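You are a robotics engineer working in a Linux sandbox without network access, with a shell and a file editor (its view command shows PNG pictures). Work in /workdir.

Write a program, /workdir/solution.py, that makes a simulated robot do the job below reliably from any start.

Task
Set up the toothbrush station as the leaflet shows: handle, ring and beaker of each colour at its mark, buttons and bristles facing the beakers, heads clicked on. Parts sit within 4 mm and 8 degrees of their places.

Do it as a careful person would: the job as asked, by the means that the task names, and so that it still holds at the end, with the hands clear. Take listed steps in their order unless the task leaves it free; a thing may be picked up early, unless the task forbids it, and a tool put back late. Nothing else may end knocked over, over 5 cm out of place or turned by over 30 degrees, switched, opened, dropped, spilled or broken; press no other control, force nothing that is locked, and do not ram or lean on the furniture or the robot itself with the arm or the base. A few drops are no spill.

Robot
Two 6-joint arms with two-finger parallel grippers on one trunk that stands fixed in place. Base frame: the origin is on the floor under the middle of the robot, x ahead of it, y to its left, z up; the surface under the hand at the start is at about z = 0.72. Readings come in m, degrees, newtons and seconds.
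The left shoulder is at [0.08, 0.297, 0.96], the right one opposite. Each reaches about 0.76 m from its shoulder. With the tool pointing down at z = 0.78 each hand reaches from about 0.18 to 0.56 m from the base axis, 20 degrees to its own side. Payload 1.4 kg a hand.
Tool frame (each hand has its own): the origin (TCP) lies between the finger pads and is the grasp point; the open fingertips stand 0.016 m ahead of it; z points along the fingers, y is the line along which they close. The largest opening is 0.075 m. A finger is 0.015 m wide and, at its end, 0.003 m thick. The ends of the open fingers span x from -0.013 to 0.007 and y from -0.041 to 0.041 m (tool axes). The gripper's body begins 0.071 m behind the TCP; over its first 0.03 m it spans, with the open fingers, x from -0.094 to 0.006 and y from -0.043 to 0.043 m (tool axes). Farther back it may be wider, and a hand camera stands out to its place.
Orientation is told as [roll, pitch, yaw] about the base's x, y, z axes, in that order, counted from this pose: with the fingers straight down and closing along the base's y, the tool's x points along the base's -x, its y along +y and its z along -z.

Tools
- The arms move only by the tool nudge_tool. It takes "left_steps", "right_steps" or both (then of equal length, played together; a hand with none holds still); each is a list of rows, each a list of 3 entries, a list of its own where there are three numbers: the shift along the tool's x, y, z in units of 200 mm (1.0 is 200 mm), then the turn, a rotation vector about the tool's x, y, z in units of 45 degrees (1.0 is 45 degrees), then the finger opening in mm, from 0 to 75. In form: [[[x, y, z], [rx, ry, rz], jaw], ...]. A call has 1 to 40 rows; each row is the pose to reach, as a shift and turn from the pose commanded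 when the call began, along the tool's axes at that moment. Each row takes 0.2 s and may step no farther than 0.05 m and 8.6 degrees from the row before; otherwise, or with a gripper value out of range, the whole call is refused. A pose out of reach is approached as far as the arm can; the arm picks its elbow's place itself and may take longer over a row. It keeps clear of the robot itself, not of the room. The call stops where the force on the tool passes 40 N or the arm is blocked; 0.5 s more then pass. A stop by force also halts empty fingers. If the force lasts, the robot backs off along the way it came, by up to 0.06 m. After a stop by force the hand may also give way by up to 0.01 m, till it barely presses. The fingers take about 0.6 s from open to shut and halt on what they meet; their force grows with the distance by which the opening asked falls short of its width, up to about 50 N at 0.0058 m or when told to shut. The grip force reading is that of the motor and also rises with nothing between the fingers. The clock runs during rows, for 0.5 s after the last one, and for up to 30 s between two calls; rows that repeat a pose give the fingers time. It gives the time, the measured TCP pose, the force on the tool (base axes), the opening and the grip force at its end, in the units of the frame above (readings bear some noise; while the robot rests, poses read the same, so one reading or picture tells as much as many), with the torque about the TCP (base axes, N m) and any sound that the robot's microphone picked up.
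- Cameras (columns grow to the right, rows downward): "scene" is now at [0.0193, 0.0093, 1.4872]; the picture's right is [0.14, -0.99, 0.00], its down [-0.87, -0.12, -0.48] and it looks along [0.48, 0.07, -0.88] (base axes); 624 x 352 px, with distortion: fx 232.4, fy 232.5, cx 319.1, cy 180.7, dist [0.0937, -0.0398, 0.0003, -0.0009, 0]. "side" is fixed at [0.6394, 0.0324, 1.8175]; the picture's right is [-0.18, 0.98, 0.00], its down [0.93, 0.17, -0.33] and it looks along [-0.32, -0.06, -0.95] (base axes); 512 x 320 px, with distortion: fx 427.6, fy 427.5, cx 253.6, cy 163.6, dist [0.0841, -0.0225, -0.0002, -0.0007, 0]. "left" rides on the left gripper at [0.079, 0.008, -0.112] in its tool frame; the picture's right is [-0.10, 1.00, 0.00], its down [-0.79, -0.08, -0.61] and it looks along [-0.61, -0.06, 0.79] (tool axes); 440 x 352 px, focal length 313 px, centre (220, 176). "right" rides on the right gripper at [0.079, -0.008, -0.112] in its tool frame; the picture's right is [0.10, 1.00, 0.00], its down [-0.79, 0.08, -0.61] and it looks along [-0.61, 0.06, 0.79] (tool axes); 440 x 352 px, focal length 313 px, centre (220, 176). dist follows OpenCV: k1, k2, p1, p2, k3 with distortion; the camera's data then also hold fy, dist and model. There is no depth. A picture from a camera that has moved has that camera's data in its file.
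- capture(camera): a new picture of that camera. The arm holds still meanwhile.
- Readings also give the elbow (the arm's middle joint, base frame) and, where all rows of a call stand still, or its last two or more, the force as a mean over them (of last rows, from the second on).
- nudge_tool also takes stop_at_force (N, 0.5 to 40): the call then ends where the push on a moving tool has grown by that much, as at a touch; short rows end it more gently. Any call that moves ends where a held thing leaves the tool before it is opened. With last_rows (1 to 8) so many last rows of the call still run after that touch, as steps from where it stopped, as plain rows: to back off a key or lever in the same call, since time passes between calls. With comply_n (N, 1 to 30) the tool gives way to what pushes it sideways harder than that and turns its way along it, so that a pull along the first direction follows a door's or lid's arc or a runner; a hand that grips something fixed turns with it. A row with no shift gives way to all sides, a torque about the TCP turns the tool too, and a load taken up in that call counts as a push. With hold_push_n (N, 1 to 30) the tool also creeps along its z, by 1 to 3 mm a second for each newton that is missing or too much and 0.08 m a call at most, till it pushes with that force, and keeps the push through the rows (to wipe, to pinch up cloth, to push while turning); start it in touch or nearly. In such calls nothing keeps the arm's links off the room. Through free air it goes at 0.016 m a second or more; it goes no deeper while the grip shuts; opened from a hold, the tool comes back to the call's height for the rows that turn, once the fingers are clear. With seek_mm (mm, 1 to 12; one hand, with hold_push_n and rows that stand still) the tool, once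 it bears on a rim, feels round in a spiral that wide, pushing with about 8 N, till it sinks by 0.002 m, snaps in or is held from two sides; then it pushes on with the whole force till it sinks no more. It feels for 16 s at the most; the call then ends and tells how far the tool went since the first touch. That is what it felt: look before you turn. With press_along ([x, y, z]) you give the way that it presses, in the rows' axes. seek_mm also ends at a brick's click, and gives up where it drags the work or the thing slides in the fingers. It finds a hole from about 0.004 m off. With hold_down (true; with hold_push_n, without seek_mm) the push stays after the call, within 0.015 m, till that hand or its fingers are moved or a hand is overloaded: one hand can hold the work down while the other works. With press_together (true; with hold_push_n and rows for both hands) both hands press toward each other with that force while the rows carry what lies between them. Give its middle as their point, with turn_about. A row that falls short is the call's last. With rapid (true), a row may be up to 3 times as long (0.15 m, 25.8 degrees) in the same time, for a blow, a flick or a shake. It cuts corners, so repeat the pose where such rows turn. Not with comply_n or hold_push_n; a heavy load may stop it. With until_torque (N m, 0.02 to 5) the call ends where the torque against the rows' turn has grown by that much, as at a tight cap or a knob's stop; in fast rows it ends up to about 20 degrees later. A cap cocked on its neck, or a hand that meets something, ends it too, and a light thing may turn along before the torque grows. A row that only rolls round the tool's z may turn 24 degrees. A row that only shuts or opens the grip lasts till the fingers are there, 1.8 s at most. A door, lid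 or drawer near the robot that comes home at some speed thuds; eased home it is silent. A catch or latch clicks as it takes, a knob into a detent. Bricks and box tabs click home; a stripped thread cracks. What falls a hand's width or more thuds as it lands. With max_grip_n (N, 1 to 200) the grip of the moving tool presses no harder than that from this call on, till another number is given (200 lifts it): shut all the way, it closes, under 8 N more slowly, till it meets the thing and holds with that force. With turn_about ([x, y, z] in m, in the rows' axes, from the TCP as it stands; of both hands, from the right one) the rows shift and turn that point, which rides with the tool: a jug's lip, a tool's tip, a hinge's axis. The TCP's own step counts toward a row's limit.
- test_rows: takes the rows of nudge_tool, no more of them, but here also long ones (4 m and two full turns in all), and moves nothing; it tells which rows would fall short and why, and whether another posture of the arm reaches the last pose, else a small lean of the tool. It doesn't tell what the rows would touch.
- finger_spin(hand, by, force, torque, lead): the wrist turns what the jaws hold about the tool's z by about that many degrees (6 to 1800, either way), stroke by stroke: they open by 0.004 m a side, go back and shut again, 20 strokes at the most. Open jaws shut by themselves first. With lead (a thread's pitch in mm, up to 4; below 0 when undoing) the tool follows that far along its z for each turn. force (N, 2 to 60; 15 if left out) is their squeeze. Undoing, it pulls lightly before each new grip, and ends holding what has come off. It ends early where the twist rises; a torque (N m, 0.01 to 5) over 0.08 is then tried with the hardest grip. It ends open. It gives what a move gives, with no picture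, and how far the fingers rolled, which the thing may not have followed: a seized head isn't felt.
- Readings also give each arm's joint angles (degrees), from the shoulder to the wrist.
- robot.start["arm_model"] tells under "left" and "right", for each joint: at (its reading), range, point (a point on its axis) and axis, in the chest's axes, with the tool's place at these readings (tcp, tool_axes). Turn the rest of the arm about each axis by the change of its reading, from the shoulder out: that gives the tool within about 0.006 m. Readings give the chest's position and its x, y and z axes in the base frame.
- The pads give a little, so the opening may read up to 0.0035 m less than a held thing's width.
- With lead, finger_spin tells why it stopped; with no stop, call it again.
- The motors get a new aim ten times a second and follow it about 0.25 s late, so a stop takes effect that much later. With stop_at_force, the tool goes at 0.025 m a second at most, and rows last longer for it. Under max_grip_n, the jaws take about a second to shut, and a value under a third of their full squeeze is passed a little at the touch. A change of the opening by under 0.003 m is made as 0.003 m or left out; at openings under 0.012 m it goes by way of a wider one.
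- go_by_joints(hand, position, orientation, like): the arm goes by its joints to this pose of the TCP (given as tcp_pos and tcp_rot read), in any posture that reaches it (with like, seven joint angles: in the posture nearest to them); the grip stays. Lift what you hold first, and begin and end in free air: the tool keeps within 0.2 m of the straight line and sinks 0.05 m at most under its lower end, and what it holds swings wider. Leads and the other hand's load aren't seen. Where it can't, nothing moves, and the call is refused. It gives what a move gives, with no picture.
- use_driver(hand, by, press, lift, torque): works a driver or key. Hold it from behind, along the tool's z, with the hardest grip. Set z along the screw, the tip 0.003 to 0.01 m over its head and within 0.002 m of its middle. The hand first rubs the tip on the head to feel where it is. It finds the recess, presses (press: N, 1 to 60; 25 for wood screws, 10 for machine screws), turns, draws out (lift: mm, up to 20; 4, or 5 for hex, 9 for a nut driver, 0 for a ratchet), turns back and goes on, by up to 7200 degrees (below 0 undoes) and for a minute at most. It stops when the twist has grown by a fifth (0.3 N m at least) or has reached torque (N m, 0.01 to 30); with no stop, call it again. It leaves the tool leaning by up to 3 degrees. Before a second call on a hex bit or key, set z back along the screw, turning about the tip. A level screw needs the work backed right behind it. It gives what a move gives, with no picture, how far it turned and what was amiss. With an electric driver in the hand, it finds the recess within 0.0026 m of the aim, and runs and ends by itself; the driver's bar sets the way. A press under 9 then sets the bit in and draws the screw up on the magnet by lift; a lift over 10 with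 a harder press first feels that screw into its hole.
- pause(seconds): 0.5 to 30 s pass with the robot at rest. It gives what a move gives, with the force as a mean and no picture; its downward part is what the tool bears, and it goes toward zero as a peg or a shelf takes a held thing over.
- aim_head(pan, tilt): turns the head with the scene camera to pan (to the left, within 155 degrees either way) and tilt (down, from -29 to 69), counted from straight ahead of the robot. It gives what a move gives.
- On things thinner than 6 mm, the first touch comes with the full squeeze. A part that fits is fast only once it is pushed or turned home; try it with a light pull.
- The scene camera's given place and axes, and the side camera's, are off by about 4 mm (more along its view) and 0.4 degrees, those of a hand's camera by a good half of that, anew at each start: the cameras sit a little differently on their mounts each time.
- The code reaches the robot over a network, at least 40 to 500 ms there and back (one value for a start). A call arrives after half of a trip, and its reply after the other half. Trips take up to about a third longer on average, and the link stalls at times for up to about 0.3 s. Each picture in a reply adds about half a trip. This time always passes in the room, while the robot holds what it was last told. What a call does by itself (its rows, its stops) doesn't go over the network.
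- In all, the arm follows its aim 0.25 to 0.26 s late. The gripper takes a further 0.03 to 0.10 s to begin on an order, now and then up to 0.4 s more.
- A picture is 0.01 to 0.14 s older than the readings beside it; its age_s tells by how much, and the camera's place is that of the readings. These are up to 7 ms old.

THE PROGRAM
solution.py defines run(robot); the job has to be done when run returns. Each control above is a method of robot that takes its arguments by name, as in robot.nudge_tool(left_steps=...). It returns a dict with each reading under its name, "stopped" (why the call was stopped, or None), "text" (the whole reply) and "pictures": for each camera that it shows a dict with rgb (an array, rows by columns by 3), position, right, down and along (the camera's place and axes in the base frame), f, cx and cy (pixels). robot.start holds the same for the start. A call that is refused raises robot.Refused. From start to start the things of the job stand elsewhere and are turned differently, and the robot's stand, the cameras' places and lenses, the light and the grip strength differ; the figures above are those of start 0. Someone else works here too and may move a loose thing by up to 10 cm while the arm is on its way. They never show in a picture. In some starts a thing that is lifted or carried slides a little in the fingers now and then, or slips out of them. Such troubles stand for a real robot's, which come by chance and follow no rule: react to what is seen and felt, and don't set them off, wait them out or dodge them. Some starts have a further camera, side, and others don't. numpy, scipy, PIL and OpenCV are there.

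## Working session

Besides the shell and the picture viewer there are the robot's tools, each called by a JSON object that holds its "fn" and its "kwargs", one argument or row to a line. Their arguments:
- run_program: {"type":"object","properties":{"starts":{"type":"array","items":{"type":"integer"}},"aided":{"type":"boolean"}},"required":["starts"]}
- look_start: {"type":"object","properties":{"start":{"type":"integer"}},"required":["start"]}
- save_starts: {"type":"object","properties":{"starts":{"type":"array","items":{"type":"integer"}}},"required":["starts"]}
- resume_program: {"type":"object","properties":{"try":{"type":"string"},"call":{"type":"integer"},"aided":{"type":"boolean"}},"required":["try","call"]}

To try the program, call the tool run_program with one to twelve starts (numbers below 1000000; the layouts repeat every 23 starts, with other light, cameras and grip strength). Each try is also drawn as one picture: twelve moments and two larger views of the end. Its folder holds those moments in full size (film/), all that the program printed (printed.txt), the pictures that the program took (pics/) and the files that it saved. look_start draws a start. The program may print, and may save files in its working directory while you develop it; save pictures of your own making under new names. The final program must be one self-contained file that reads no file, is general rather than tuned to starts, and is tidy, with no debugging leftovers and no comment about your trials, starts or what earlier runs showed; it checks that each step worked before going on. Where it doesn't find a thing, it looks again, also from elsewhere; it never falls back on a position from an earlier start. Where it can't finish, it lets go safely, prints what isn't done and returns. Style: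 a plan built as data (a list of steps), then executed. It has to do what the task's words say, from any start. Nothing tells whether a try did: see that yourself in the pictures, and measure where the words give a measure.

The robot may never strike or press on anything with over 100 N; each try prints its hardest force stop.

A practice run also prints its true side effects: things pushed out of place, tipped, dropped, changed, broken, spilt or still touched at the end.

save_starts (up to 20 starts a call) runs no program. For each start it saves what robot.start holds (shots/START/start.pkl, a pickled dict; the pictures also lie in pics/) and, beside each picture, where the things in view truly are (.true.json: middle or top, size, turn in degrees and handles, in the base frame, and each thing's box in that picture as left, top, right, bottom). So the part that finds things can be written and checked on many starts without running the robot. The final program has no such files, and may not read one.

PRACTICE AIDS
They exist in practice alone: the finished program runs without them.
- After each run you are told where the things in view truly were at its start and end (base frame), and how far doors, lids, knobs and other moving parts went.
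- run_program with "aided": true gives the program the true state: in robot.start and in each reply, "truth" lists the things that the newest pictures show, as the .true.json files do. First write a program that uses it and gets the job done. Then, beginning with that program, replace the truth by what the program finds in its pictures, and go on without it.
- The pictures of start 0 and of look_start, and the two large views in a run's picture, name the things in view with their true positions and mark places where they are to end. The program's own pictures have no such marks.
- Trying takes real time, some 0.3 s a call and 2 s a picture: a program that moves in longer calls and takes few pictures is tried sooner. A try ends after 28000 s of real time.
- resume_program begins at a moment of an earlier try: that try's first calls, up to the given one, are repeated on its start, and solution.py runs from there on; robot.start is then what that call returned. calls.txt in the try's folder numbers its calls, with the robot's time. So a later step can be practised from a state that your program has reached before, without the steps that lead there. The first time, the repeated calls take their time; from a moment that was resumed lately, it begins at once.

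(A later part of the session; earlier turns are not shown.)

View /workdir/v/a.png

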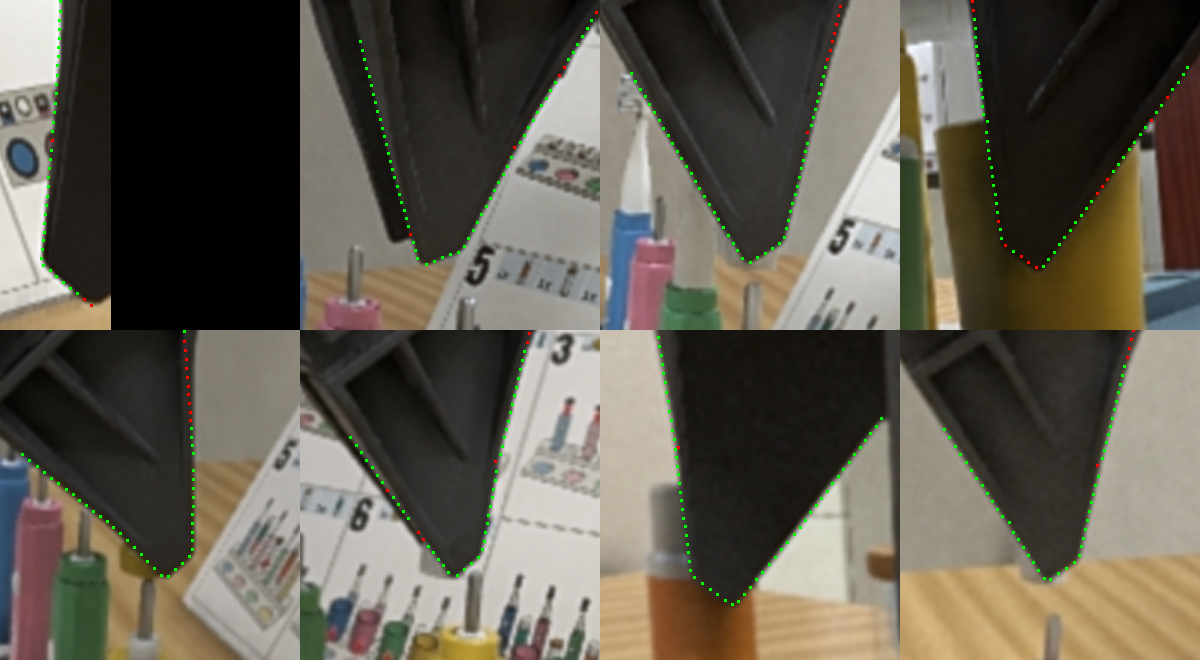

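```bash
cd /workdir && ls && wc -l src/*.py && cat src/a_geometry.py src/b_shapes.py
```

```text
anakin.py
anastep.py
dev.py
devlib.py
exp1.py
exp2.py
exp3.py
exp4.py
exp5.py
exp6.py
finger.pkl
fitbase.py
joint.py
kin.py
layouts.pkl
mk.sh
patch.py
pecks.py
pics
raw.py
runs
s.sh
self.pkl
shots
showlog.py
sim.py
solution.py
src
start0
t1.py
t10.py
t11.py
t12.py
t13.py
t14.py
t15.py
t16.py
t17.py
t18.py
t19.py
t2.py
t20.py
t3.py
t4.py
t5.py
t6.py
t7.py
t8.py
t9.py
v
view.py
  171 src/a_geometry.py
  165 src/b_shapes.py
  162 src/c_belief.py
  318 src/d_vision.py
  257 src/e_arm.py
  226 src/f_cell.py
  242 src/g_work.py
  131 src/h_base.py
  106 src/i_plan.py
 1778 total
"""Sets up the toothbrush station with two soft arms.

The arms' readings are several degrees and millimetres off, so the program keeps one Kalman
filter over the arms' errors and the poses of all parts, and feeds it with the outlines that the
two hand cameras see. One hand carries a part while the other watches it from the side.

Lengths are in mm. Poses are 4 x 4 matrices. A small motion is a rotation vector (radians)
followed by a shift. A part's frame has its origin at its foot, z up and -y to its front.
"""
import collections
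import contextlib
import copy
import itertools

import cv2
import numpy as np
from scipy.spatial import ConvexHull
from scipy.spatial.distance import cdist
from scipy.spatial.transform import Rotation

TABLE = 720.
DEG = np.pi / 180
UP = np.array([0., 0., 1.])


# ---------------------------------------------------------------------------- geometry

def unit(vectors):
    return vectors / (np.linalg.norm(vectors, axis=-1, keepdims=True) + 1e-12)


def dot(a, b):
    return (a * b).sum(-1)


def wrap(degrees):
    return (degrees + 180) % 360 - 180


def ramp(value, low, high):
    return np.clip((value - low) / (high - low), 0, 1)


def grid(*ranges):
    """All combinations of the given values, one in each row."""
    return np.stack(np.meshgrid(*ranges, indexing='ij'), -1).reshape(-1, len(ranges)).astype(float)


def frame(position=(0, 0, 0), axes=np.eye(3)):
    position, axes = np.asarray(position, float), np.asarray(axes, float)
    pose = np.zeros(np.broadcast_shapes(position.shape[:-1], axes.shape[:-2]) + (4, 4))
    pose[..., :3, :3], pose[..., :3, 3], pose[..., 3, 3] = axes, position, 1
    return pose


def shift(x=0., y=0., z=0.):
    return frame(np.stack(np.broadcast_arrays(x, y, z), -1))


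def rotation(vectors):
    vectors = np.asarray(vectors, float)
    matrices = Rotation.from_rotvec(vectors.reshape(-1, 3)).as_matrix()
    return matrices.reshape(vectors.shape[:-1] + (3, 3))


def turn(degrees, axis=UP):
    return frame(axes=rotation(np.asarray(degrees, float)[..., None] * DEG * np.asarray(axis)))


def motion(small):
    return frame(small[..., 3:], rotation(small[..., :3]))


def inverse(pose):
    axes = np.swapaxes(pose[..., :3, :3], -1, -2)
    return frame(-(axes @ pose[..., :3, 3:])[..., 0], axes)


def between(start, end):
    """The small motion, in the axes of start, that leads to end."""
    pose = inverse(start) @ end
    return np.r_[Rotation.from_matrix(pose[:3, :3]).as_rotvec(), pose[:3, 3]]


def carry(pose, points):
    return points @ np.swapaxes(pose[..., :3, :3], -1, -2) + pose[..., None, :3, 3]


def adjoint(pose):
    """Turns a small motion in the axes of pose into a twist in the outer axes."""
    axes = pose[:3, :3]
    return np.block([[axes, np.zeros((3, 3))], [np.cross(pose[:3, 3], axes.T).T, axes]])


def heading(pose):
    return np.degrees(np.arctan2(pose[..., 1, 0], pose[..., 0, 0]))


def lean(pose):
    return np.degrees(np.arccos(np.clip(pose[..., 2, 2], -1, 1)))


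def upright(pose):
    return frame(pose[:3, 3]) @ turn(heading(pose))


def sigmas(tilt, yaw, flat, height):
    """Standard deviations of a small motion, from degrees and mm."""
    return np.array([tilt * DEG, tilt * DEG, yaw * DEG, flat, flat, height])


# ---------------------------------------------------------------------------- arm kinematics

FINGERS_DOWN = frame(axes=np.diag([-1., 1., -1.]))
SHOULDER = np.array([60., 300., 960.])
SHOULDER_OFFSET, UPPER_ARM, FOREARM, WRIST_LINK, ELBOW_ZERO = 20., 264., 252.2, 74.2, 13.77
WRIST_IN_TOOL = np.array([[-43.8, 0., -166.2]])
JOINT_RANGES = np.array([[-148, 148], [-88, 118], [ELBOW_ZERO + 10, 175], [-88, 88], [15, 165],
                         [-118, 118]])


def hand_pose(position, yaw, tilt):
    """The tool with its fingers tilted from straight down toward the direction yaw."""
    return frame(position) @ turn(yaw) @ turn(tilt, (0, -1, 0)) @ FINGERS_DOWN


def solve_arm(side, tool):
    """Joint angles, points on the joints' axes and those axes; side is 1 left and -1 right."""
    root = SHOULDER * [1, side, 1]
    wrist = carry(tool, WRIST_IN_TOOL)[..., 0, :]
    out = unit((wrist - root) * [1, 1, 0])
    across = np.cross(UP, out)
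    fingers, back = tool[..., :3, 2], -tool[..., :3, 0]
    aside = dot(fingers, across)
    link = unit(fingers - aside[..., None] * across)
    shoulder, knuckle = root + SHOULDER_OFFSET * out, wrist - WRIST_LINK * link
    far, high = dot(knuckle - shoulder, out), (knuckle - shoulder)[..., 2]
    cosine = (far ** 2 + high ** 2 - UPPER_ARM ** 2 - FOREARM ** 2) / (2 * UPPER_ARM * FOREARM)
    bend = np.arccos(np.clip(cosine, -1, 1)) - np.maximum(cosine - 1, 0) * 2
    pitch = np.arctan2(far, high) - np.arctan2(FOREARM * np.sin(bend),
                                               UPPER_ARM + FOREARM * np.cos(bend))
    total = np.arctan2(dot(link, out), link[..., 2]) % (2 * np.pi)
    hinge = np.cross(link, across)
    roll = np.arctan2(dot(np.cross(back, hinge), fingers), dot(hinge, back))
    elbow = shoulder + UPPER_ARM * (np.sin(pitch)[..., None] * out + np.cos(pitch)[..., None] * UP)
    angles = np.degrees(np.stack([-side * np.arctan2(out[..., 1], out[..., 0]), pitch, bend,
                                  total - pitch - bend, side * np.arcsin(aside), side * roll], -1))
    angles += [0, 0, ELBOW_ZERO, -ELBOW_ZERO, 90, 0]
    points = np.stack(np.broadcast_arrays(root, shoulder, elbow, knuckle, wrist, wrist), -2)
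    axes = np.stack(np.broadcast_arrays(-side * UP, across, across, across, side * hinge,
                                        -side * fingers), -2)
    return angles, points, axes


def joint_slack(side, tool):
    """Degrees left to the nearest joint limit; below zero the pose is out of reach."""
    angles = solve_arm(side, tool)[0]
    return np.minimum(angles - JOINT_RANGES[:, 0], JOINT_RANGES[:, 1] - angles).min(-1)


def gravity_torques(tool, points, axes):
    """Rough torques (N m) of the arm's own weight about its joints."""
    centres = [points[..., 1:3, :].mean(-2), points[..., 2:4, :].mean(-2), points[..., 4, :],
               carry(tool, np.array([[-40., 0., -90.]]))[..., 0, :]]
    torques = np.zeros(points.shape[:-1])
    for first_beyond, centre, mass in zip((2, 3, 4, 6), centres, (.9, 1., .5, .7)):
        moment = dot(np.cross(centre[..., None, :] - points, -9.8e-3 * mass * UP), axes)
        torques[..., :first_beyond] += moment[..., :first_beyond]
    return torques


# ---------------------------------------------------------------------------- shapes

class Solid:
    """A convex piece of one colour; one with a window shows only through that other piece."""

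    def __init__(self, colour, points, window=None):
        self.colour, self.window = colour, window
        self.points = points = np.asarray(points, float)
        hull = ConvexHull(points)
        self.planes = np.unique(hull.equations.round(5), axis=0)
        self.low, self.high = points.min(0), points.max(0)
        self.centre = (self.low + self.high) / 2
        self.radius = np.linalg.norm(points - self.centre, axis=1).max()
        self.inner = points.mean(0)
        face, corner = np.nonzero(hull.neighbors > np.arange(len(hull.neighbors))[:, None])
        normals = hull.equations[np.c_[face, hull.neighbors[face, corner]], :3]
        ends = points[hull.simplices[face[:, None], (corner[:, None] + [1, 2]) % 3]]
        sharp = dot(normals[:, 0], normals[:, 1]) < .9999
        self.edges, self.edge_normals = ends[sharp], normals[sharp]

    def distance(self, points):
        """At most the distance to the surface; below zero inside."""
        return (points @ self.planes[:, :3].T + self.planes[:, 3]).max(-1)

    def entry(self, eye, rays):
        """How far along each ray the piece begins; infinite where the ray misses it."""
        slopes = rays @ self.planes[:, :3].T
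        crossings = -(self.planes[:, :3] @ eye + self.planes[:, 3]) / (slopes + 1e-12)
        enter = np.where(slopes < 0, crossings, -np.inf).max(1)
        leave = np.where(slopes < 0, np.inf, crossings).min(1)
        return np.where((enter < leave) & (enter > 0), enter, np.inf)


def spread_along(edges, counts):
    """Evenly spaced points on line segments, and the segment of each."""
    owner = np.repeat(np.arange(len(edges)), counts)
    share = (np.arange(len(owner)) - (np.cumsum(counts) - counts)[owner] + .5) / counts[owner]
    return edges[owner, 0] + share[:, None] * (edges[owner, 1] - edges[owner, 0]), owner


class Shape:
    """A rigid set of convex pieces, with a cloud of surface points for clearance checks."""

    def __init__(self, solids):
        self.solids = solids
        edges = np.concatenate([solid.edges for solid in solids])
        lengths = np.linalg.norm(edges[:, 1] - edges[:, 0], axis=1)
        cloud = np.r_[edges[:, 0], spread_along(edges, np.ceil(lengths / 3).astype(int))[0]]
        self.cloud = cloud[np.unique(np.round(cloud / 5), axis=0, return_index=True)[1]]
        self.corners = np.concatenate([solid.points for solid in solids])
        self.low, self.high = self.corners.min(0), self.corners.max(0)
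        self.centre = (self.low + self.high) / 2


def lathe(levels, x=0., y=0.):
    """Corner points of a round body, from (height, radius) pairs."""
    angles = (np.arange(32) + .5) * np.pi / 16
    return np.array([(x + r * np.cos(a), y + r * np.sin(a), z) for z, r in levels for a in angles])


def box(xs, ys, zs):
    return grid(xs, ys, zs)


def bevelled(levels):
    """Corner points of a bar with cut corners, from (height, half width, half depth, cut)."""
    return np.array([(sx * (a - dx), sy * (b - dy), z) for z, a, b, cut in levels
                     for sx, sy in grid((-1, 1), (-1, 1)) for dx, dy in ((cut, 0), (0, cut))])


BRUSH_COLOURS = ('blue', 'pink', 'green', 'yellow')
MARK_X = dict(zip(BRUSH_COLOURS, (-111., -37., 37., 111.)), mint=-74., sand=0., orange=74.)
POCKET_Y, RECESS_Y, BLOCK_FRONT = 40., -28., 18.
BASE_HALF = np.array([148., 62.])
PLATE_TOP, BLOCK_TOP, SEAT_Z = 16., 34., 10.
SHOULDER_Z, COLLAR_TOP, SHAFT_TOP = 115.5, 124.5, 143.
RING_HEIGHT = 8.


def base_shape():
    xs = (-BASE_HALF[0], BASE_HALF[0])
    solids = [Solid('white', box(xs, (-BASE_HALF[1], BASE_HALF[1]), (2.5, PLATE_TOP))),
              Solid('white', box(xs, (BLOCK_FRONT, BASE_HALF[1]), (PLATE_TOP, BLOCK_TOP)))]
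    film = (BLOCK_TOP - .1, BLOCK_TOP + .05)
    for colour, x in MARK_X.items():
        if colour not in BRUSH_COLOURS:
            solids.append(Solid('hole', lathe([(z, 13.5) for z in film], x, POCKET_Y)))
            continue
        recess = Solid('hole', lathe([(PLATE_TOP - .1, 25), (PLATE_TOP + .05, 25)], x, RECESS_Y))
        solids += [recess,
                   Solid(colour, lathe([(SEAT_Z, 20), (SEAT_Z + .1, 20)], x, RECESS_Y), recess),
                   Solid(colour, box((x - 12, x + 12), (20.3, 27.3), film)),
                   Solid('hole', box((x - 12.35, x + 12.35), (POCKET_Y - 10.3, POCKET_Y + 10.3), film))]
    return Shape(solids)


def handle_shape(colour):
    button = lathe([(9.5, 5.5), (10.7, 5.5)])[:, [0, 2, 1]] * [1, -1, 1] + [0, 0, 83.6]
    return Shape([Solid(colour, bevelled([(0, 10.8, 8.6, 4.4), (1.5, 11.9, 9.7, 5),
                                          (SHOULDER_Z - 2, 11.9, 9.7, 5), (SHOULDER_Z, 10.5, 8.3, 4.5)])),
                  Solid('white', button),
                  Solid('white', lathe([(SHOULDER_Z, 5.4), (COLLAR_TOP, 5.4)])),
                  Solid(None, lathe([(COLLAR_TOP, 2.2), (SHAFT_TOP, 2.2)]))])


def ring_shape(colour):
    return Shape([Solid(colour, lathe([(0, 8.9), (.6, 9.5), (7.4, 9.5), (RING_HEIGHT, 8.9)]))])


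def head_shape(_):
    return Shape([Solid('white', lathe([(0, 7.25), (6, 7.4), (14, 7.1), (24, 5.4), (36, 3.15)])),
                  Solid('white', lathe([(36, 3.15), (48.6, 2.9)])),
                  Solid('white', box((-5.2, 5.2), (-2, 2), (48.6, 70))),
                  Solid('white', box((-4.5, 4.5), (-11.8, -2), (49.7, 68)))])


def dispenser_shape(colour):
    return Shape([Solid('white', lathe([(0, 13), (32, 13)])),
                  Solid(colour, lathe([(32, 12.7), (83.5, 12.7)])),
                  Solid('white', lathe([(83.5, 13), (87.8, 13), (89.8, 10.9)])),
                  Solid('white', lathe([(89.8, 10.9), (106, 10.9), (108, 8.9)]))])


def timer_shape(_):
    return Shape([Solid('cork', lathe([(0, 13), (5.7, 13)])),
                  Solid('sand', lathe([(7.7, 6.8), (14, 8.45), (26, 7.9), (33.5, 2)])),
                  Solid('cork', lathe([(76.3, 13), (81, 13), (82, 12)]))])


def beaker_shape(colour):
    return Shape([Solid(colour, lathe([(0, 22.6), (1, 23.6), (77, 27.3), (78, 26.3)]))])


def finger_shape(side):
    """A finger in the tool's axes, with its pad at y = 0."""
    tip = [(5.9, 0, 14.7), (5.9, 3, 14.7), (-6.5, -.1, 14.1), (-6.5, 1.5, 14.1)]
    kink = [(4.5, .5, -7.5), (4.5, 7.5, -7.5), (-24.6, .5, -7.5), (-24.6, 6, -7.5)]
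    knee = [(6.2, 3, -45), (6.2, 21, -45), (-56.1, 1.6, -45), (-56.1, 17, -45)]
    root = [(6.6, 24, -53), *box((-72, 9), (4, 24), (-66,))]
    return Shape([Solid(colour, np.array(points) * [1, side, 1]) for colour, points in
                  (('dark', tip + kink), ('dark', kink + knee), (None, knee + root))])


def camera_mount(side):
    along, right = unit(np.array([-.6088, -.060 * side, .791])), np.array([-.098 * side, .9952, 0])
    down = unit(np.cross(along, right))
    return frame((79.5, 7.8 * side, -112), np.c_[np.cross(down, along), down, along])


def palm_shape(side):
    """The gripper's body, its motor, the camera and its stalk, in the tool's axes."""
    camera = carry(camera_mount(side), box((-15, 15), (-15, 15), (-28, -.5)))
    stalk = np.r_[box((70, 85), (-12, 12), (-145, -125)), box((-15,), (-12, 12), (-150, -130))]
    return Shape([Solid(None, box((-94, 7), (-48, 48), (-101, -67))),
                  Solid(None, lathe([(-200, 34), (-101, 34)], -44)),
                  Solid(None, camera), Solid(None, stalk)])


def trunk_solids():
    """The robot's own cross beam, mast and shoulder posts, with the margin that it keeps."""
    return [Solid(None, box((-50, 168), (-440, 440), (780, 872))),
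            *(Solid(None, lathe([(800, 62), (top, 62)], x, y))
              for x, y, top in ((60, 300, 1010), (60, -300, 1010), (0, 0, 1500)))]
```

```bash
cd /workdir && cat src/c_belief.py src/d_vision.py
```

```text
# ---------------------------------------------------------------------------- estimation

def spread(deviations, axes=np.eye(4)):
    """The covariance of a small motion whose deviations are given in other axes."""
    root = adjoint(axes) * deviations
    return root @ root.T


class Belief:
    """An error-state Kalman filter over the arms' errors and the poses of all bodies."""

    def __init__(self, size=400):
        self.error, self.covariance = np.zeros(size), np.zeros((size, size))
        self.used, self.members = 0, []

    def claim(self, member, deviations):
        slot = slice(self.used, self.used + len(deviations))
        self.used = slot.stop
        self.covariance[slot, slot] = np.diag(np.square(deviations))
        self.members.append(member)
        return slot

    def fuse(self, sensitivity, information, pull):
        """Takes in a measurement of sensitivity @ error, given in information form."""
        cross = self.covariance @ sensitivity.T
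        gain = cross @ np.linalg.inv(np.eye(len(pull)) + information @ sensitivity @ cross)
        self.covariance -= gain @ information @ cross.T
        self.covariance = (self.covariance + self.covariance.T) / 2
        change = gain @ pull
        for member in self.members:
            member.correct(change[member.slot])


class Body:
    """A rigid body whose pose is estimated relative to a parent (None is the room)."""

    sunk = -np.inf

    def __init__(self, belief, parent, local, deviations, shape=None, name=''):
        self.belief, self.parent, self.local, self.shape, self.name = (belief, parent, local,
                                                                       shape, name)
        self.slot = belief.claim(self, deviations)

    @property
    def pose(self):
        return self.parent.pose @ self.local if self.parent else self.local

    def correct(self, change):
        self.local = self.local @ motion(change)

    def sensitivity(self):
        """How the filter's errors move this body, as twists in the room's axes."""
        twists = self.parent.sensitivity() if self.parent else np.zeros((6, len(self.belief.error)))
        twists[:, self.slot] += adjoint(self.pose)
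        return twists

    def against(self, other):
        """How the filter's errors move this body relative to another, in its own axes."""
        twists = self.sensitivity() - (other.sensitivity() if other else 0)
        return adjoint(inverse(self.pose)) @ twists

    def doubt(self, other):
        sensitivity = self.against(other)
        return sensitivity @ self.belief.covariance @ sensitivity.T

    def loosen(self, doubt):
        """Allows for an unknown motion with this covariance."""
        self.belief.covariance[self.slot, self.slot] += doubt

    def attach(self, parent):
        """Lets the body move with another parent from now on."""
        change = np.eye(len(self.belief.error))
        change[self.slot] = self.against(parent)
        self.belief.covariance = change @ self.belief.covariance @ change.T
        self.local = inverse(parent.pose) @ self.pose if parent else self.pose
        self.parent = parent

    def restart(self, parent, local, doubt):
        """Forgets what was known about the body."""
        self.parent, self.local = parent, local
        self.belief.covariance[self.slot], self.belief.covariance[:, self.slot] = 0, 0
        self.loosen(doubt)

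    def assume(self, other, pose, deviations):
        """Takes in that the body is at pose; axes with an infinite deviation stay free."""
        information = np.diag(1 / np.square(deviations))
        self.belief.fuse(self.against(other), information, information @ between(self.pose, pose))


class Tool:
    """Where a hand truly is: its reading, bent by joint offsets, sag and the stand's error."""

    OFFSETS, SAG, STAND, PLAY = slice(0, 6), slice(6, 12), slice(12, 18), slice(18, 24)
    PLAY_SIZE = np.array([.15 * DEG] * 3 + [.7] * 3)
    PLAY_LENGTH = 90.

    def __init__(self, belief, side, reading):
        self.belief, self.side, self.reading, self.parent = belief, side, reading, None
        self.errors = np.zeros(24)
        self.slot = belief.claim(self, np.r_[np.array([1.2, 1.2, 1.2, 2.5, 2.5, 2.5]) * DEG,
                                             np.array([0, .1, .2, 1.2, 1.5, .5]) * DEG,
                                             [1.2 * DEG] * 3, [6.] * 3, self.PLAY_SIZE])
        self.stand = frame(SHOULDER * [1, side, 1])
        self.pose = self.true_pose(reading)

    def true_pose(self, reading):
        _, points, axes = solve_arm(self.side, reading)
        torques = gravity_torques(reading, points, axes)
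        bends = self.errors[self.OFFSETS] + self.errors[self.SAG] * torques
        joints = frame(points, rotation(axes * bends[..., None])) @ frame(-points)
        pose = reading @ motion(self.errors[self.PLAY])
        for joint in reversed(range(6)):
            pose = joints[..., joint, :, :] @ pose
        return self.stand @ motion(self.errors[self.STAND]) @ inverse(self.stand) @ pose

    def reading_for(self, pose):
        """The reading at which the hand truly is at pose."""
        reading = pose
        for _ in range(4):
            reading = reading @ inverse(self.true_pose(reading)) @ pose
        return reading

    def correct(self, change):
        self.errors = self.errors + change
        self.pose = self.true_pose(self.reading)

    def sensitivity(self):
        _, points, axes = solve_arm(self.side, self.reading)
        joints = np.c_[axes, np.cross(points, axes)].T
        twists = np.zeros((6, len(self.belief.error)))
        twists[:, self.slot] = np.c_[joints, joints * gravity_torques(self.reading, points, axes),
                                     adjoint(self.stand), adjoint(self.pose)]
        return twists

    def read(self, reading):
        """Follows a new reading; the part of the error that no model explains fades on the way."""
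        way = between(self.reading, reading)
        way = np.linalg.norm(way[3:]) + 200 * np.linalg.norm(way[:3])
        self.reading = reading
        self.fade(np.exp(-way / self.PLAY_LENGTH))

    def fade(self, kept, size=1.):
        play = slice(self.slot.start + self.PLAY.start, self.slot.stop)
        covariance = self.belief.covariance
        covariance[play] *= kept
        covariance[:, play] *= kept
        covariance[play, play] += np.diag((1 - kept ** 2) * (size * self.PLAY_SIZE) ** 2)
        self.errors[self.PLAY] *= kept
        self.pose = self.true_pose(self.reading)


class Fixture(Body):
    """A body that sits at an exactly known pose on its parent."""

    def __init__(self, belief, parent, local, shape=None, name=''):
        self.belief, self.parent, self.local, self.shape, self.name = (belief, parent, local,
                                                                       shape, name)

    def sensitivity(self):
        return self.parent.sensitivity() if self.parent else np.zeros((6, len(self.belief.error)))


# ---------------------------------------------------------------------------- vision

# hue and its tolerance, the range of saturation, and the range of brightness as a share of white
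COLOURS = {
    'blue': (210, 14, .42, 1.1, .12, 2), 'pink': (340, 22, .19, 1.1, .14, 2),
    'green': (137, 28, .21, 1.1, .12, 2), 'yellow': (49, 7, .45, 1.1, .16, 2),
    'mint': (173, 13, .40, 1.1, .14, 2), 'orange': (26, 7, .62, 1.1, .2, 2),
    'sand': (264, 28, .16, 1.1, .14, 2), 'cork': (32, 9, .28, .68, .22, 2),
    'wood': (35, 10, .27, .66, .25, 2), 'white': (0, 999, -.1, .17, .36, 2),
    'dark': (0, 999, -.1, .45, -.1, .45), 'hole': (0, 999, -.1, .3, -.1, 2),
}
NEUTRAL = ('white', 'dark', 'hole', 'cork')
WHITE = np.array([205., 202., 195.])
LOOK_GAP = 1.6


def likeness(rgb, colour, shade=1., gloss=1.):
    """From 0 to 1, how much white-balanced pixels look like a colour.

    A shade below 1 lets darker pixels pass, and a gloss below 1 paler ones.
    """
    hue, tolerance, pale, vivid, dim, bright = COLOURS[colour]
    tolerance, pale = tolerance / gloss ** .5, pale * gloss if pale > 0 else pale
    hsv = cv2.cvtColor(np.float32(rgb).reshape(-1, 1, 3), cv2.COLOR_RGB2HSV).reshape(rgb.shape)
    tolerance = tolerance * (1 + 1.5 * ramp(hsv[..., 2], .25, .05))
    return (ramp(abs(wrap(hsv[..., 0] - hue)), 1.3 * tolerance, .7 * tolerance)
            * ramp(hsv[..., 1], pale - .05, pale + .05) * ramp(hsv[..., 1], vivid + .05, vivid - .05)
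            * ramp(hsv[..., 2] / shade, dim - .05, dim + .05) * ramp(hsv[..., 2], bright + .05, bright - .05))


def pick_pixels(image, pixels, border=cv2.BORDER_CONSTANT):
    flat = np.float32(pixels).reshape(-1, 2)
    padded = np.zeros((-(-len(flat) // 1024) * 1024 + 1024, 2), np.float32)
    padded[:len(flat)] = flat
    values = cv2.remap(image, padded.reshape(-1, 1024, 2), None, cv2.INTER_LINEAR, borderMode=border)
    return values.reshape((-1,) + image.shape[2:])[:len(flat)].reshape(
        pixels.shape[:-1] + image.shape[2:])


def picture_pose(picture):
    axes = np.array([picture['right'], picture['down'], picture['along']]).T
    return frame(np.array(picture['position']) * 1000, Rotation.from_matrix(axes).as_matrix())


def first_hits(eye, rays, poses):
    """The first piece that each ray meets, its body and its distance; poses maps the bodies."""
    depth = np.full(len(rays), np.inf)
    pieces, owners = np.full(len(rays), None), np.full(len(rays), None)
    for body, pose in poses.items():
        local_eye, local_rays = (eye - pose[:3, 3]) @ pose[:3, :3], rays @ pose[:3, :3]
        for solid in body.shape.solids:
            toward = solid.centre - local_eye
            if solid.window or toward @ toward < solid.radius ** 2:
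                continue
            near = np.nonzero(local_rays @ toward > np.sqrt(toward @ toward - solid.radius ** 2))[0]
            if len(near):
                entry = solid.entry(local_eye, local_rays[near])
                nearer = entry < depth[near]
                hit = near[nearer]
                depth[hit], pieces[hit], owners[hit] = entry[nearer], solid, body
    return pieces, owners, depth


class View:
    """One picture, with the camera body that took it and the bodies that may show in it."""

    def __init__(self, picture, camera, white, bodies):
        rgb = picture['rgb']
        self.focal, self.middle = picture['f'], np.array([picture['cx'], picture['cy']]) - .5
        if 'dist' in picture:
            lens = np.array([[self.focal, 0, self.middle[0]], [0, self.focal, self.middle[1]],
                             [0, 0, 1]])
            rgb = cv2.undistort(rgb, lens, np.array(picture['dist']))
        self.rgb = cv2.GaussianBlur(np.float32(rgb / white), (0, 0), .6)
        self.size = np.array(rgb.shape[1::-1])
        self.camera, self.bodies, self.maps = camera, bodies, {}
        self.open = np.ones(rgb.shape[:2], np.float32)
        for body in bodies:
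            if isinstance(body, Fixture) and camera.parent and body.parent is camera.parent:
                for solid in body.shape.solids:
                    self.paint(self.open, body.pose, solid, 0)

    def frozen(self):
        """This view for use after its camera has moved on."""
        view = copy.copy(self)
        view.camera, view.maps = Fixture(None, None, self.camera.pose), {}
        return view

    def project(self, pose, points):
        seen = carry(inverse(self.camera.pose) @ pose, points)
        return seen[..., :2] / np.maximum(seen[..., 2:], 1) * self.focal + self.middle

    def rays(self, pixels):
        rays = np.c_[(pixels - self.middle) / self.focal, np.ones(len(pixels))]
        return unit(rays) @ self.camera.pose[:3, :3].T

    def within(self, pixels, margin=4):
        return ((pixels > margin) & (pixels < self.size - 1 - margin)).all(-1)

    def cast(self, pixels, body, pose):
        """What each pixel shows, with one body taken to be at the given pose."""
        poses = {**{other: other.pose for other in self.bodies}, body: pose}
        return first_hits(self.camera.pose[:3, 3], self.rays(pixels), poses)

    def contour(self, body, pose, spacing):
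        """Points on the pieces' silhouettes, the outward normals there, and their pieces."""
        eye = (inverse(pose) @ self.camera.pose)[:3, 3]
        found = []
        for solid in body.shape.solids:
            facing = dot(solid.edge_normals, (eye - solid.edges[:, 0])[:, None]) > 0
            edges = solid.edges[facing[:, 0] != facing[:, 1]]
            if solid.colour is None or not len(edges):
                continue
            ends = self.project(pose, edges.reshape(-1, 3)).reshape(-1, 2, 2)
            lengths = np.minimum(np.linalg.norm(ends[:, 1] - ends[:, 0], axis=1), 600) / spacing
            counts = np.diff(np.round(np.r_[0, np.cumsum(lengths)])).astype(int)
            points, owner = spread_along(edges, counts)
            normals = unit(np.cross(edges[:, 1] - edges[:, 0], edges[:, 0] - eye))[owner]
            normals *= np.sign(dot(normals, points - solid.inner))[:, None]
            found.append((points, normals, np.full(len(points), solid)))
        return [np.concatenate(column) for column in zip(*found)]

    def outline(self, body, pose, spacing=3.):
        """The part of the contour that should show in this picture."""
        points, normals, solids = self.contour(body, pose, spacing)
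        relative = inverse(self.camera.pose) @ pose
        seen, pixels = carry(relative, points), self.project(pose, points)
        outward = unit((normals @ relative[:3, :3].T)[:, :2])
        keep = np.nonzero(self.within(pixels) & (seen[:, 2] > 30) & (points[:, 2] > body.sunk))[0]
        probes = np.r_[pixels[keep] - LOOK_GAP * outward[keep], pixels[keep] + LOOK_GAP * outward[keep]]
        pieces, owners, depth = (np.split(a, 2) for a in self.cast(probes, body, pose))
        distance = np.linalg.norm(seen[keep], axis=1)
        shows = np.zeros(len(keep), bool)
        for k, solid in enumerate(solids[keep]):
            inside, outside, own = pieces[0][k], pieces[1][k], owners[1][k] is body
            if solid.window:
                shows[k] = inside is solid.window and outside is solid.window
            elif inside is solid and owners[0][k] is body:
                merges = outside and (outside.colour in (solid.colour, None) if own else
                                      outside.colour == solid.colour not in NEUTRAL)
                shows[k] = not merges and (own or depth[1][k] > distance[k] - 6)
        keep = keep[shows]
        return points[keep], normals[keep], solids[keep], pixels[keep], outward[keep]

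    def find_edges(self, solids, pixels, outward, reach, dusk=.15):
        """Per outline point: the best colour step, how sure it is, and if the background blends in.

        Pixels darker than dusk may be of any colour.
        """
        steps = np.arange(-reach - 2.5, reach + 2.6, .5)
        line = pixels[:, None] + steps[:, None] * outward[:, None]
        aside = outward[:, None, ::-1] * [1, -1]
        profile = sum(pick_pixels(self.rgb, line + k * aside, cv2.BORDER_REPLICATE)
                      for k in (-1, 0, 1)) / 3
        colours = np.array([solid.colour for solid in solids])
        alike, sheen = np.zeros((2,) + profile.shape[:2])
        for colour in set(colours):
            alike[colours == colour] = likeness(profile[colours == colour], colour, .4)
            sheen[colours == colour] = .5 * likeness(profile[colours == colour], colour, .4, .3)
        gloom = ramp(profile.max(-1) / np.reshape(dusk, (-1, 1)), 1, .55) * (colours != 'hole')[:, None]
        alike = np.maximum(alike, .7 * gloom)
        inner, outer = profile[:, :-8], profile[:, 8:]
        change = profile[:, 5:-3] - profile[:, 3:-5]
        tinted = ~np.isin(colours, NEUTRAL)[:, None]
        shading = unit(inner) * dot(change, unit(inner))[..., None]
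        strength = np.linalg.norm(change - .75 * tinted[..., None] * shading, axis=-1)
        fitting = np.maximum(alike, sheen)[:, :-8] * (1 - np.where(tinted, .9, .6) * alike[:, 8:])
        holes = colours == 'hole'
        fitting[holes] = (alike[:, 8:] * (change.sum(-1) > 0) * (outer.min(-1) > .4))[holes]
        crests = (strength[:, 1:-1] >= strength[:, :-2]) & (strength[:, 1:-1] > strength[:, 2:])
        merit = (fitting * strength / (strength + .03))[:, 1:-1] * crests * (strength[:, 1:-1] > .012)
        places = steps[5:-5]
        rows, best = np.arange(len(pixels)), (merit * np.exp(-(places / reach) ** 2)).argmax(1)
        before, at, after = (strength[rows, best + k] for k in range(3))
        offset = places[best] + .25 * np.clip((before - after) / (before - 2 * at + after - 1e-9), -1, 1)
        sure = ramp(merit[rows, best], .03, .35)
        blends = ((alike.min(1) > .5) & ~tinted[:, 0] & ~holes | (gloom[:, :4].mean(1) > .2)) & (sure < .3)
        return pixels + offset[:, None] * outward, sure, blends

    def track(self, body, guess, doubt):
        """Fits the body's outline to the picture, from a small motion guess off its pose.

        Gives the fitted motion, the measurement in information form, the number of outline
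        points that should show, and the share of them that lie on an edge.
        """
        home, state = body.pose, np.r_[guess, 0, 0, 0, 0]
        eye = (inverse(home) @ self.camera.pose)[:3, 3]
        size_error = .5 / np.linalg.norm(body.shape.high - body.shape.low)
        prior = np.zeros((10, 10))
        prior[:6, :6] = np.linalg.inv(doubt)
        prior[6:, 6:] = np.diag(np.array([.25, .1, .1, size_error]) ** -2)
        for reach in (5., 3.5, 2.5, 2.):
            points, normals, solids, pixels, outward = self.outline(body, home @ motion(state[:6]))
            if len(points) < 8:
                return Fit(state[:6], None, None, len(points), 0.)
            shaded = ramp(np.linalg.norm(points - eye, axis=1), 175, 150) * np.isin(
                [solid.colour for solid in solids], NEUTRAL)
            edges, sure, blends = self.find_edges(solids, pixels, outward, reach, .15 + .4 * shaded)
            for _ in range(3):
                pose = home @ motion(state[:6])
                relative = inverse(self.camera.pose) @ pose
                gain = self.focal / carry(relative, points)[:, 2] / np.linalg.norm(
                    (normals @ relative[:3, :3].T)[:, :2], axis=1)
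                slopes = np.c_[gain[:, None] * np.c_[np.cross(points, normals), normals],
                               np.ones(len(points)), outward, gain * dot(points, normals)]
                misses = dot(edges - self.project(pose, points), outward) - slopes[:, 6:] @ state[6:]
                weights = sure / (1 + (misses / (reach / 4)) ** 2) ** 2 / (
                    .6 ** 2 * max(1, len(points) / 150))
                information = slopes.T @ (slopes * weights[:, None])
                pull = slopes.T @ (weights * misses) + information @ state
                state = np.linalg.solve(information + prior, pull)
        count = len(points) - .8 * blends.sum()
        share = np.sum((sure > .3) & (abs(misses) < 1)) / count
        folded = information[:6, 6:] @ np.linalg.inv(information[6:, 6:] + prior[6:, 6:])
        return Fit(state[:6], information[:6, :6] - folded @ information[6:, :6],
                   pull[:6] - folded @ pull[6:], int(count), share)

    def evidence(self, colour, body):
        """A map from -1 to 1 for a colour, zero where the own hand or a known look-alike shows."""
        if (colour, body) not in self.maps:
            evidence = np.float32(2 * likeness(self.rgb, colour) - 1) * self.open
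            for other in self.bodies:
                for solid in other.shape.solids if other is not body else ():
                    if solid.colour == colour:
                        self.paint(evidence, other.pose, solid, 0)
            self.maps[colour, body] = cv2.GaussianBlur(evidence, (0, 0), .8)
        return self.maps[colour, body]

    def paint(self, image, pose, solid, value):
        if (carry(inverse(self.camera.pose) @ pose, solid.points)[:, 2] > 15).all():
            corners = np.int32(np.clip(self.project(pose, solid.points), -4000, 4000).round())
            cv2.fillConvexPoly(image, cv2.convexHull(corners), value)

    def scores(self, body, pose, candidates, occluded=True):
        """How well the colours just inside and outside the outline agree at poses near pose."""
        bodies, self.bodies = self.bodies, self.bodies if occluded else []
        points, normals, solids, _, _ = self.outline(body, pose, 2.)
        self.bodies = bodies
        useful = np.nonzero([solid.colour != 'hole' for solid in solids])[0]
        useful = useful[::max(1, len(useful) // 60)]
        total = np.zeros(len(candidates))
        colours = np.array([solid.colour for solid in solids[useful]])
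        for colour in set(colours):
            these = useful[colours == colour]
            distance = np.linalg.norm(carry(pose, points[these]) - self.camera.pose[:3, 3], axis=1)
            gap = normals[these] * np.clip(2.2 * distance / self.focal, 1.5, 4)[:, None]
            inside, outside = (pick_pixels(self.evidence(colour, body),
                                           self.project(candidates, points[these] + sign * gap))
                               for sign in (-1, 1))
            total += np.minimum(inside, (inside - outside) / 2).sum(1)
        return total / max(len(useful), 10)

    def search(self, body, doubt, rounds=3):
        """The small motion, drawn from the doubt, at which the body's colours agree best."""
        random = np.random.default_rng(0)
        root, home = np.linalg.cholesky(doubt), body.pose
        draws = random.normal(size=(2500, 6)) * 1.4
        for size in .35 * .45 ** np.arange(rounds):
            merit = self.scores(body, home, home @ motion(draws @ root.T))
            merit -= .004 * dot(draws, draws)
            best = draws[np.argsort(-merit)[:12]]
            draws = np.r_[best, np.repeat(best, 50, 0) + random.normal(size=(600, 6)) * size]
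        return root @ best[0]

    def promise(self, body, poses):
        """A quick test of many poses: the colour shows within the pieces, and not around them."""
        keys = [solid for solid in body.shape.solids if solid.colour not in (*NEUTRAL, None)]
        keys = keys or [solid for solid in body.shape.solids if solid.colour == 'white'][:1]
        keys = [solid for solid in keys if solid.radius > .8 * max(key.radius for key in keys)]
        merit = np.zeros(len(poses))
        for solid in keys:
            radius, _, height = (solid.high - solid.low) / 2
            centres = carry(poses, solid.centre[None])
            away = unit((centres - self.camera.pose[:3, 3]) * [1, 1, 0])
            axes = np.concatenate([np.cross(away, UP), away, UP + 0 * away], 1)
            within, beyond = min(.62 * radius, 6.5), 1.25 * radius + 3
            levels = np.linspace(max(-.6 * height, body.sunk + 3 - solid.centre[2]), .7 * height, 3)
            probes = (grid((-within, within), (-.55 * within,), levels),
                      grid((-beyond, beyond), (0,), levels),
                      np.array([(0, beyond, height + 2), (0, -beyond, -height - 2)]))
            inside, beside, ends = (
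                pick_pixels(self.evidence(solid.colour, body),
                            self.project(np.eye(4), centres + offsets @ axes)) for offsets in probes)
            inside, beside = inside.mean(1), beside.mean(1)
            merit += np.minimum(inside, (inside - beside) / 2) - .4 * np.maximum(ends, 0).sum(1)
        return merit / len(keys)

    def balance(self, base, pose):
        """Makes the bare top of the base white; gives the factor, or None if too little shows."""
        points = grid(np.linspace(-140, 140, 29), (-57, 4, 10, 56), (PLATE_TOP,))
        points[points[:, 1] > BLOCK_FRONT, 2] = BLOCK_TOP
        pixels = self.project(pose, points)
        pixels = pixels[self.within(pixels)]
        bare = [owner is base and piece.colour == 'white'
                for piece, owner, _ in zip(*self.cast(pixels, base, pose))]
        if sum(bare) < 15:
            return None
        colours = pick_pixels(self.rgb, pixels[bare])
        white = np.median(colours[colours.min(1) >= np.median(colours.min(1))], 0)
        self.rgb, self.maps = self.rgb / white, {}
        return white


def peaks(poses, merit, most):
    """The best few poses that lie apart from each other, with their merits."""
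    merit, found = merit.copy(), []
    while len(found) < most and merit.max(initial=0) > .12:
        found.append((poses[merit.argmax()], merit.max()))
        merit[np.linalg.norm(poses[:, :3] - found[-1][0][:3], axis=1) @ [40, 40, 40, 1] < 25] = -1
    return found


class Fit:
    def __init__(self, small, information, pull, count, share):
        self.small, self.information, self.pull = small, information, pull
        self.count, self.share = count, share
```

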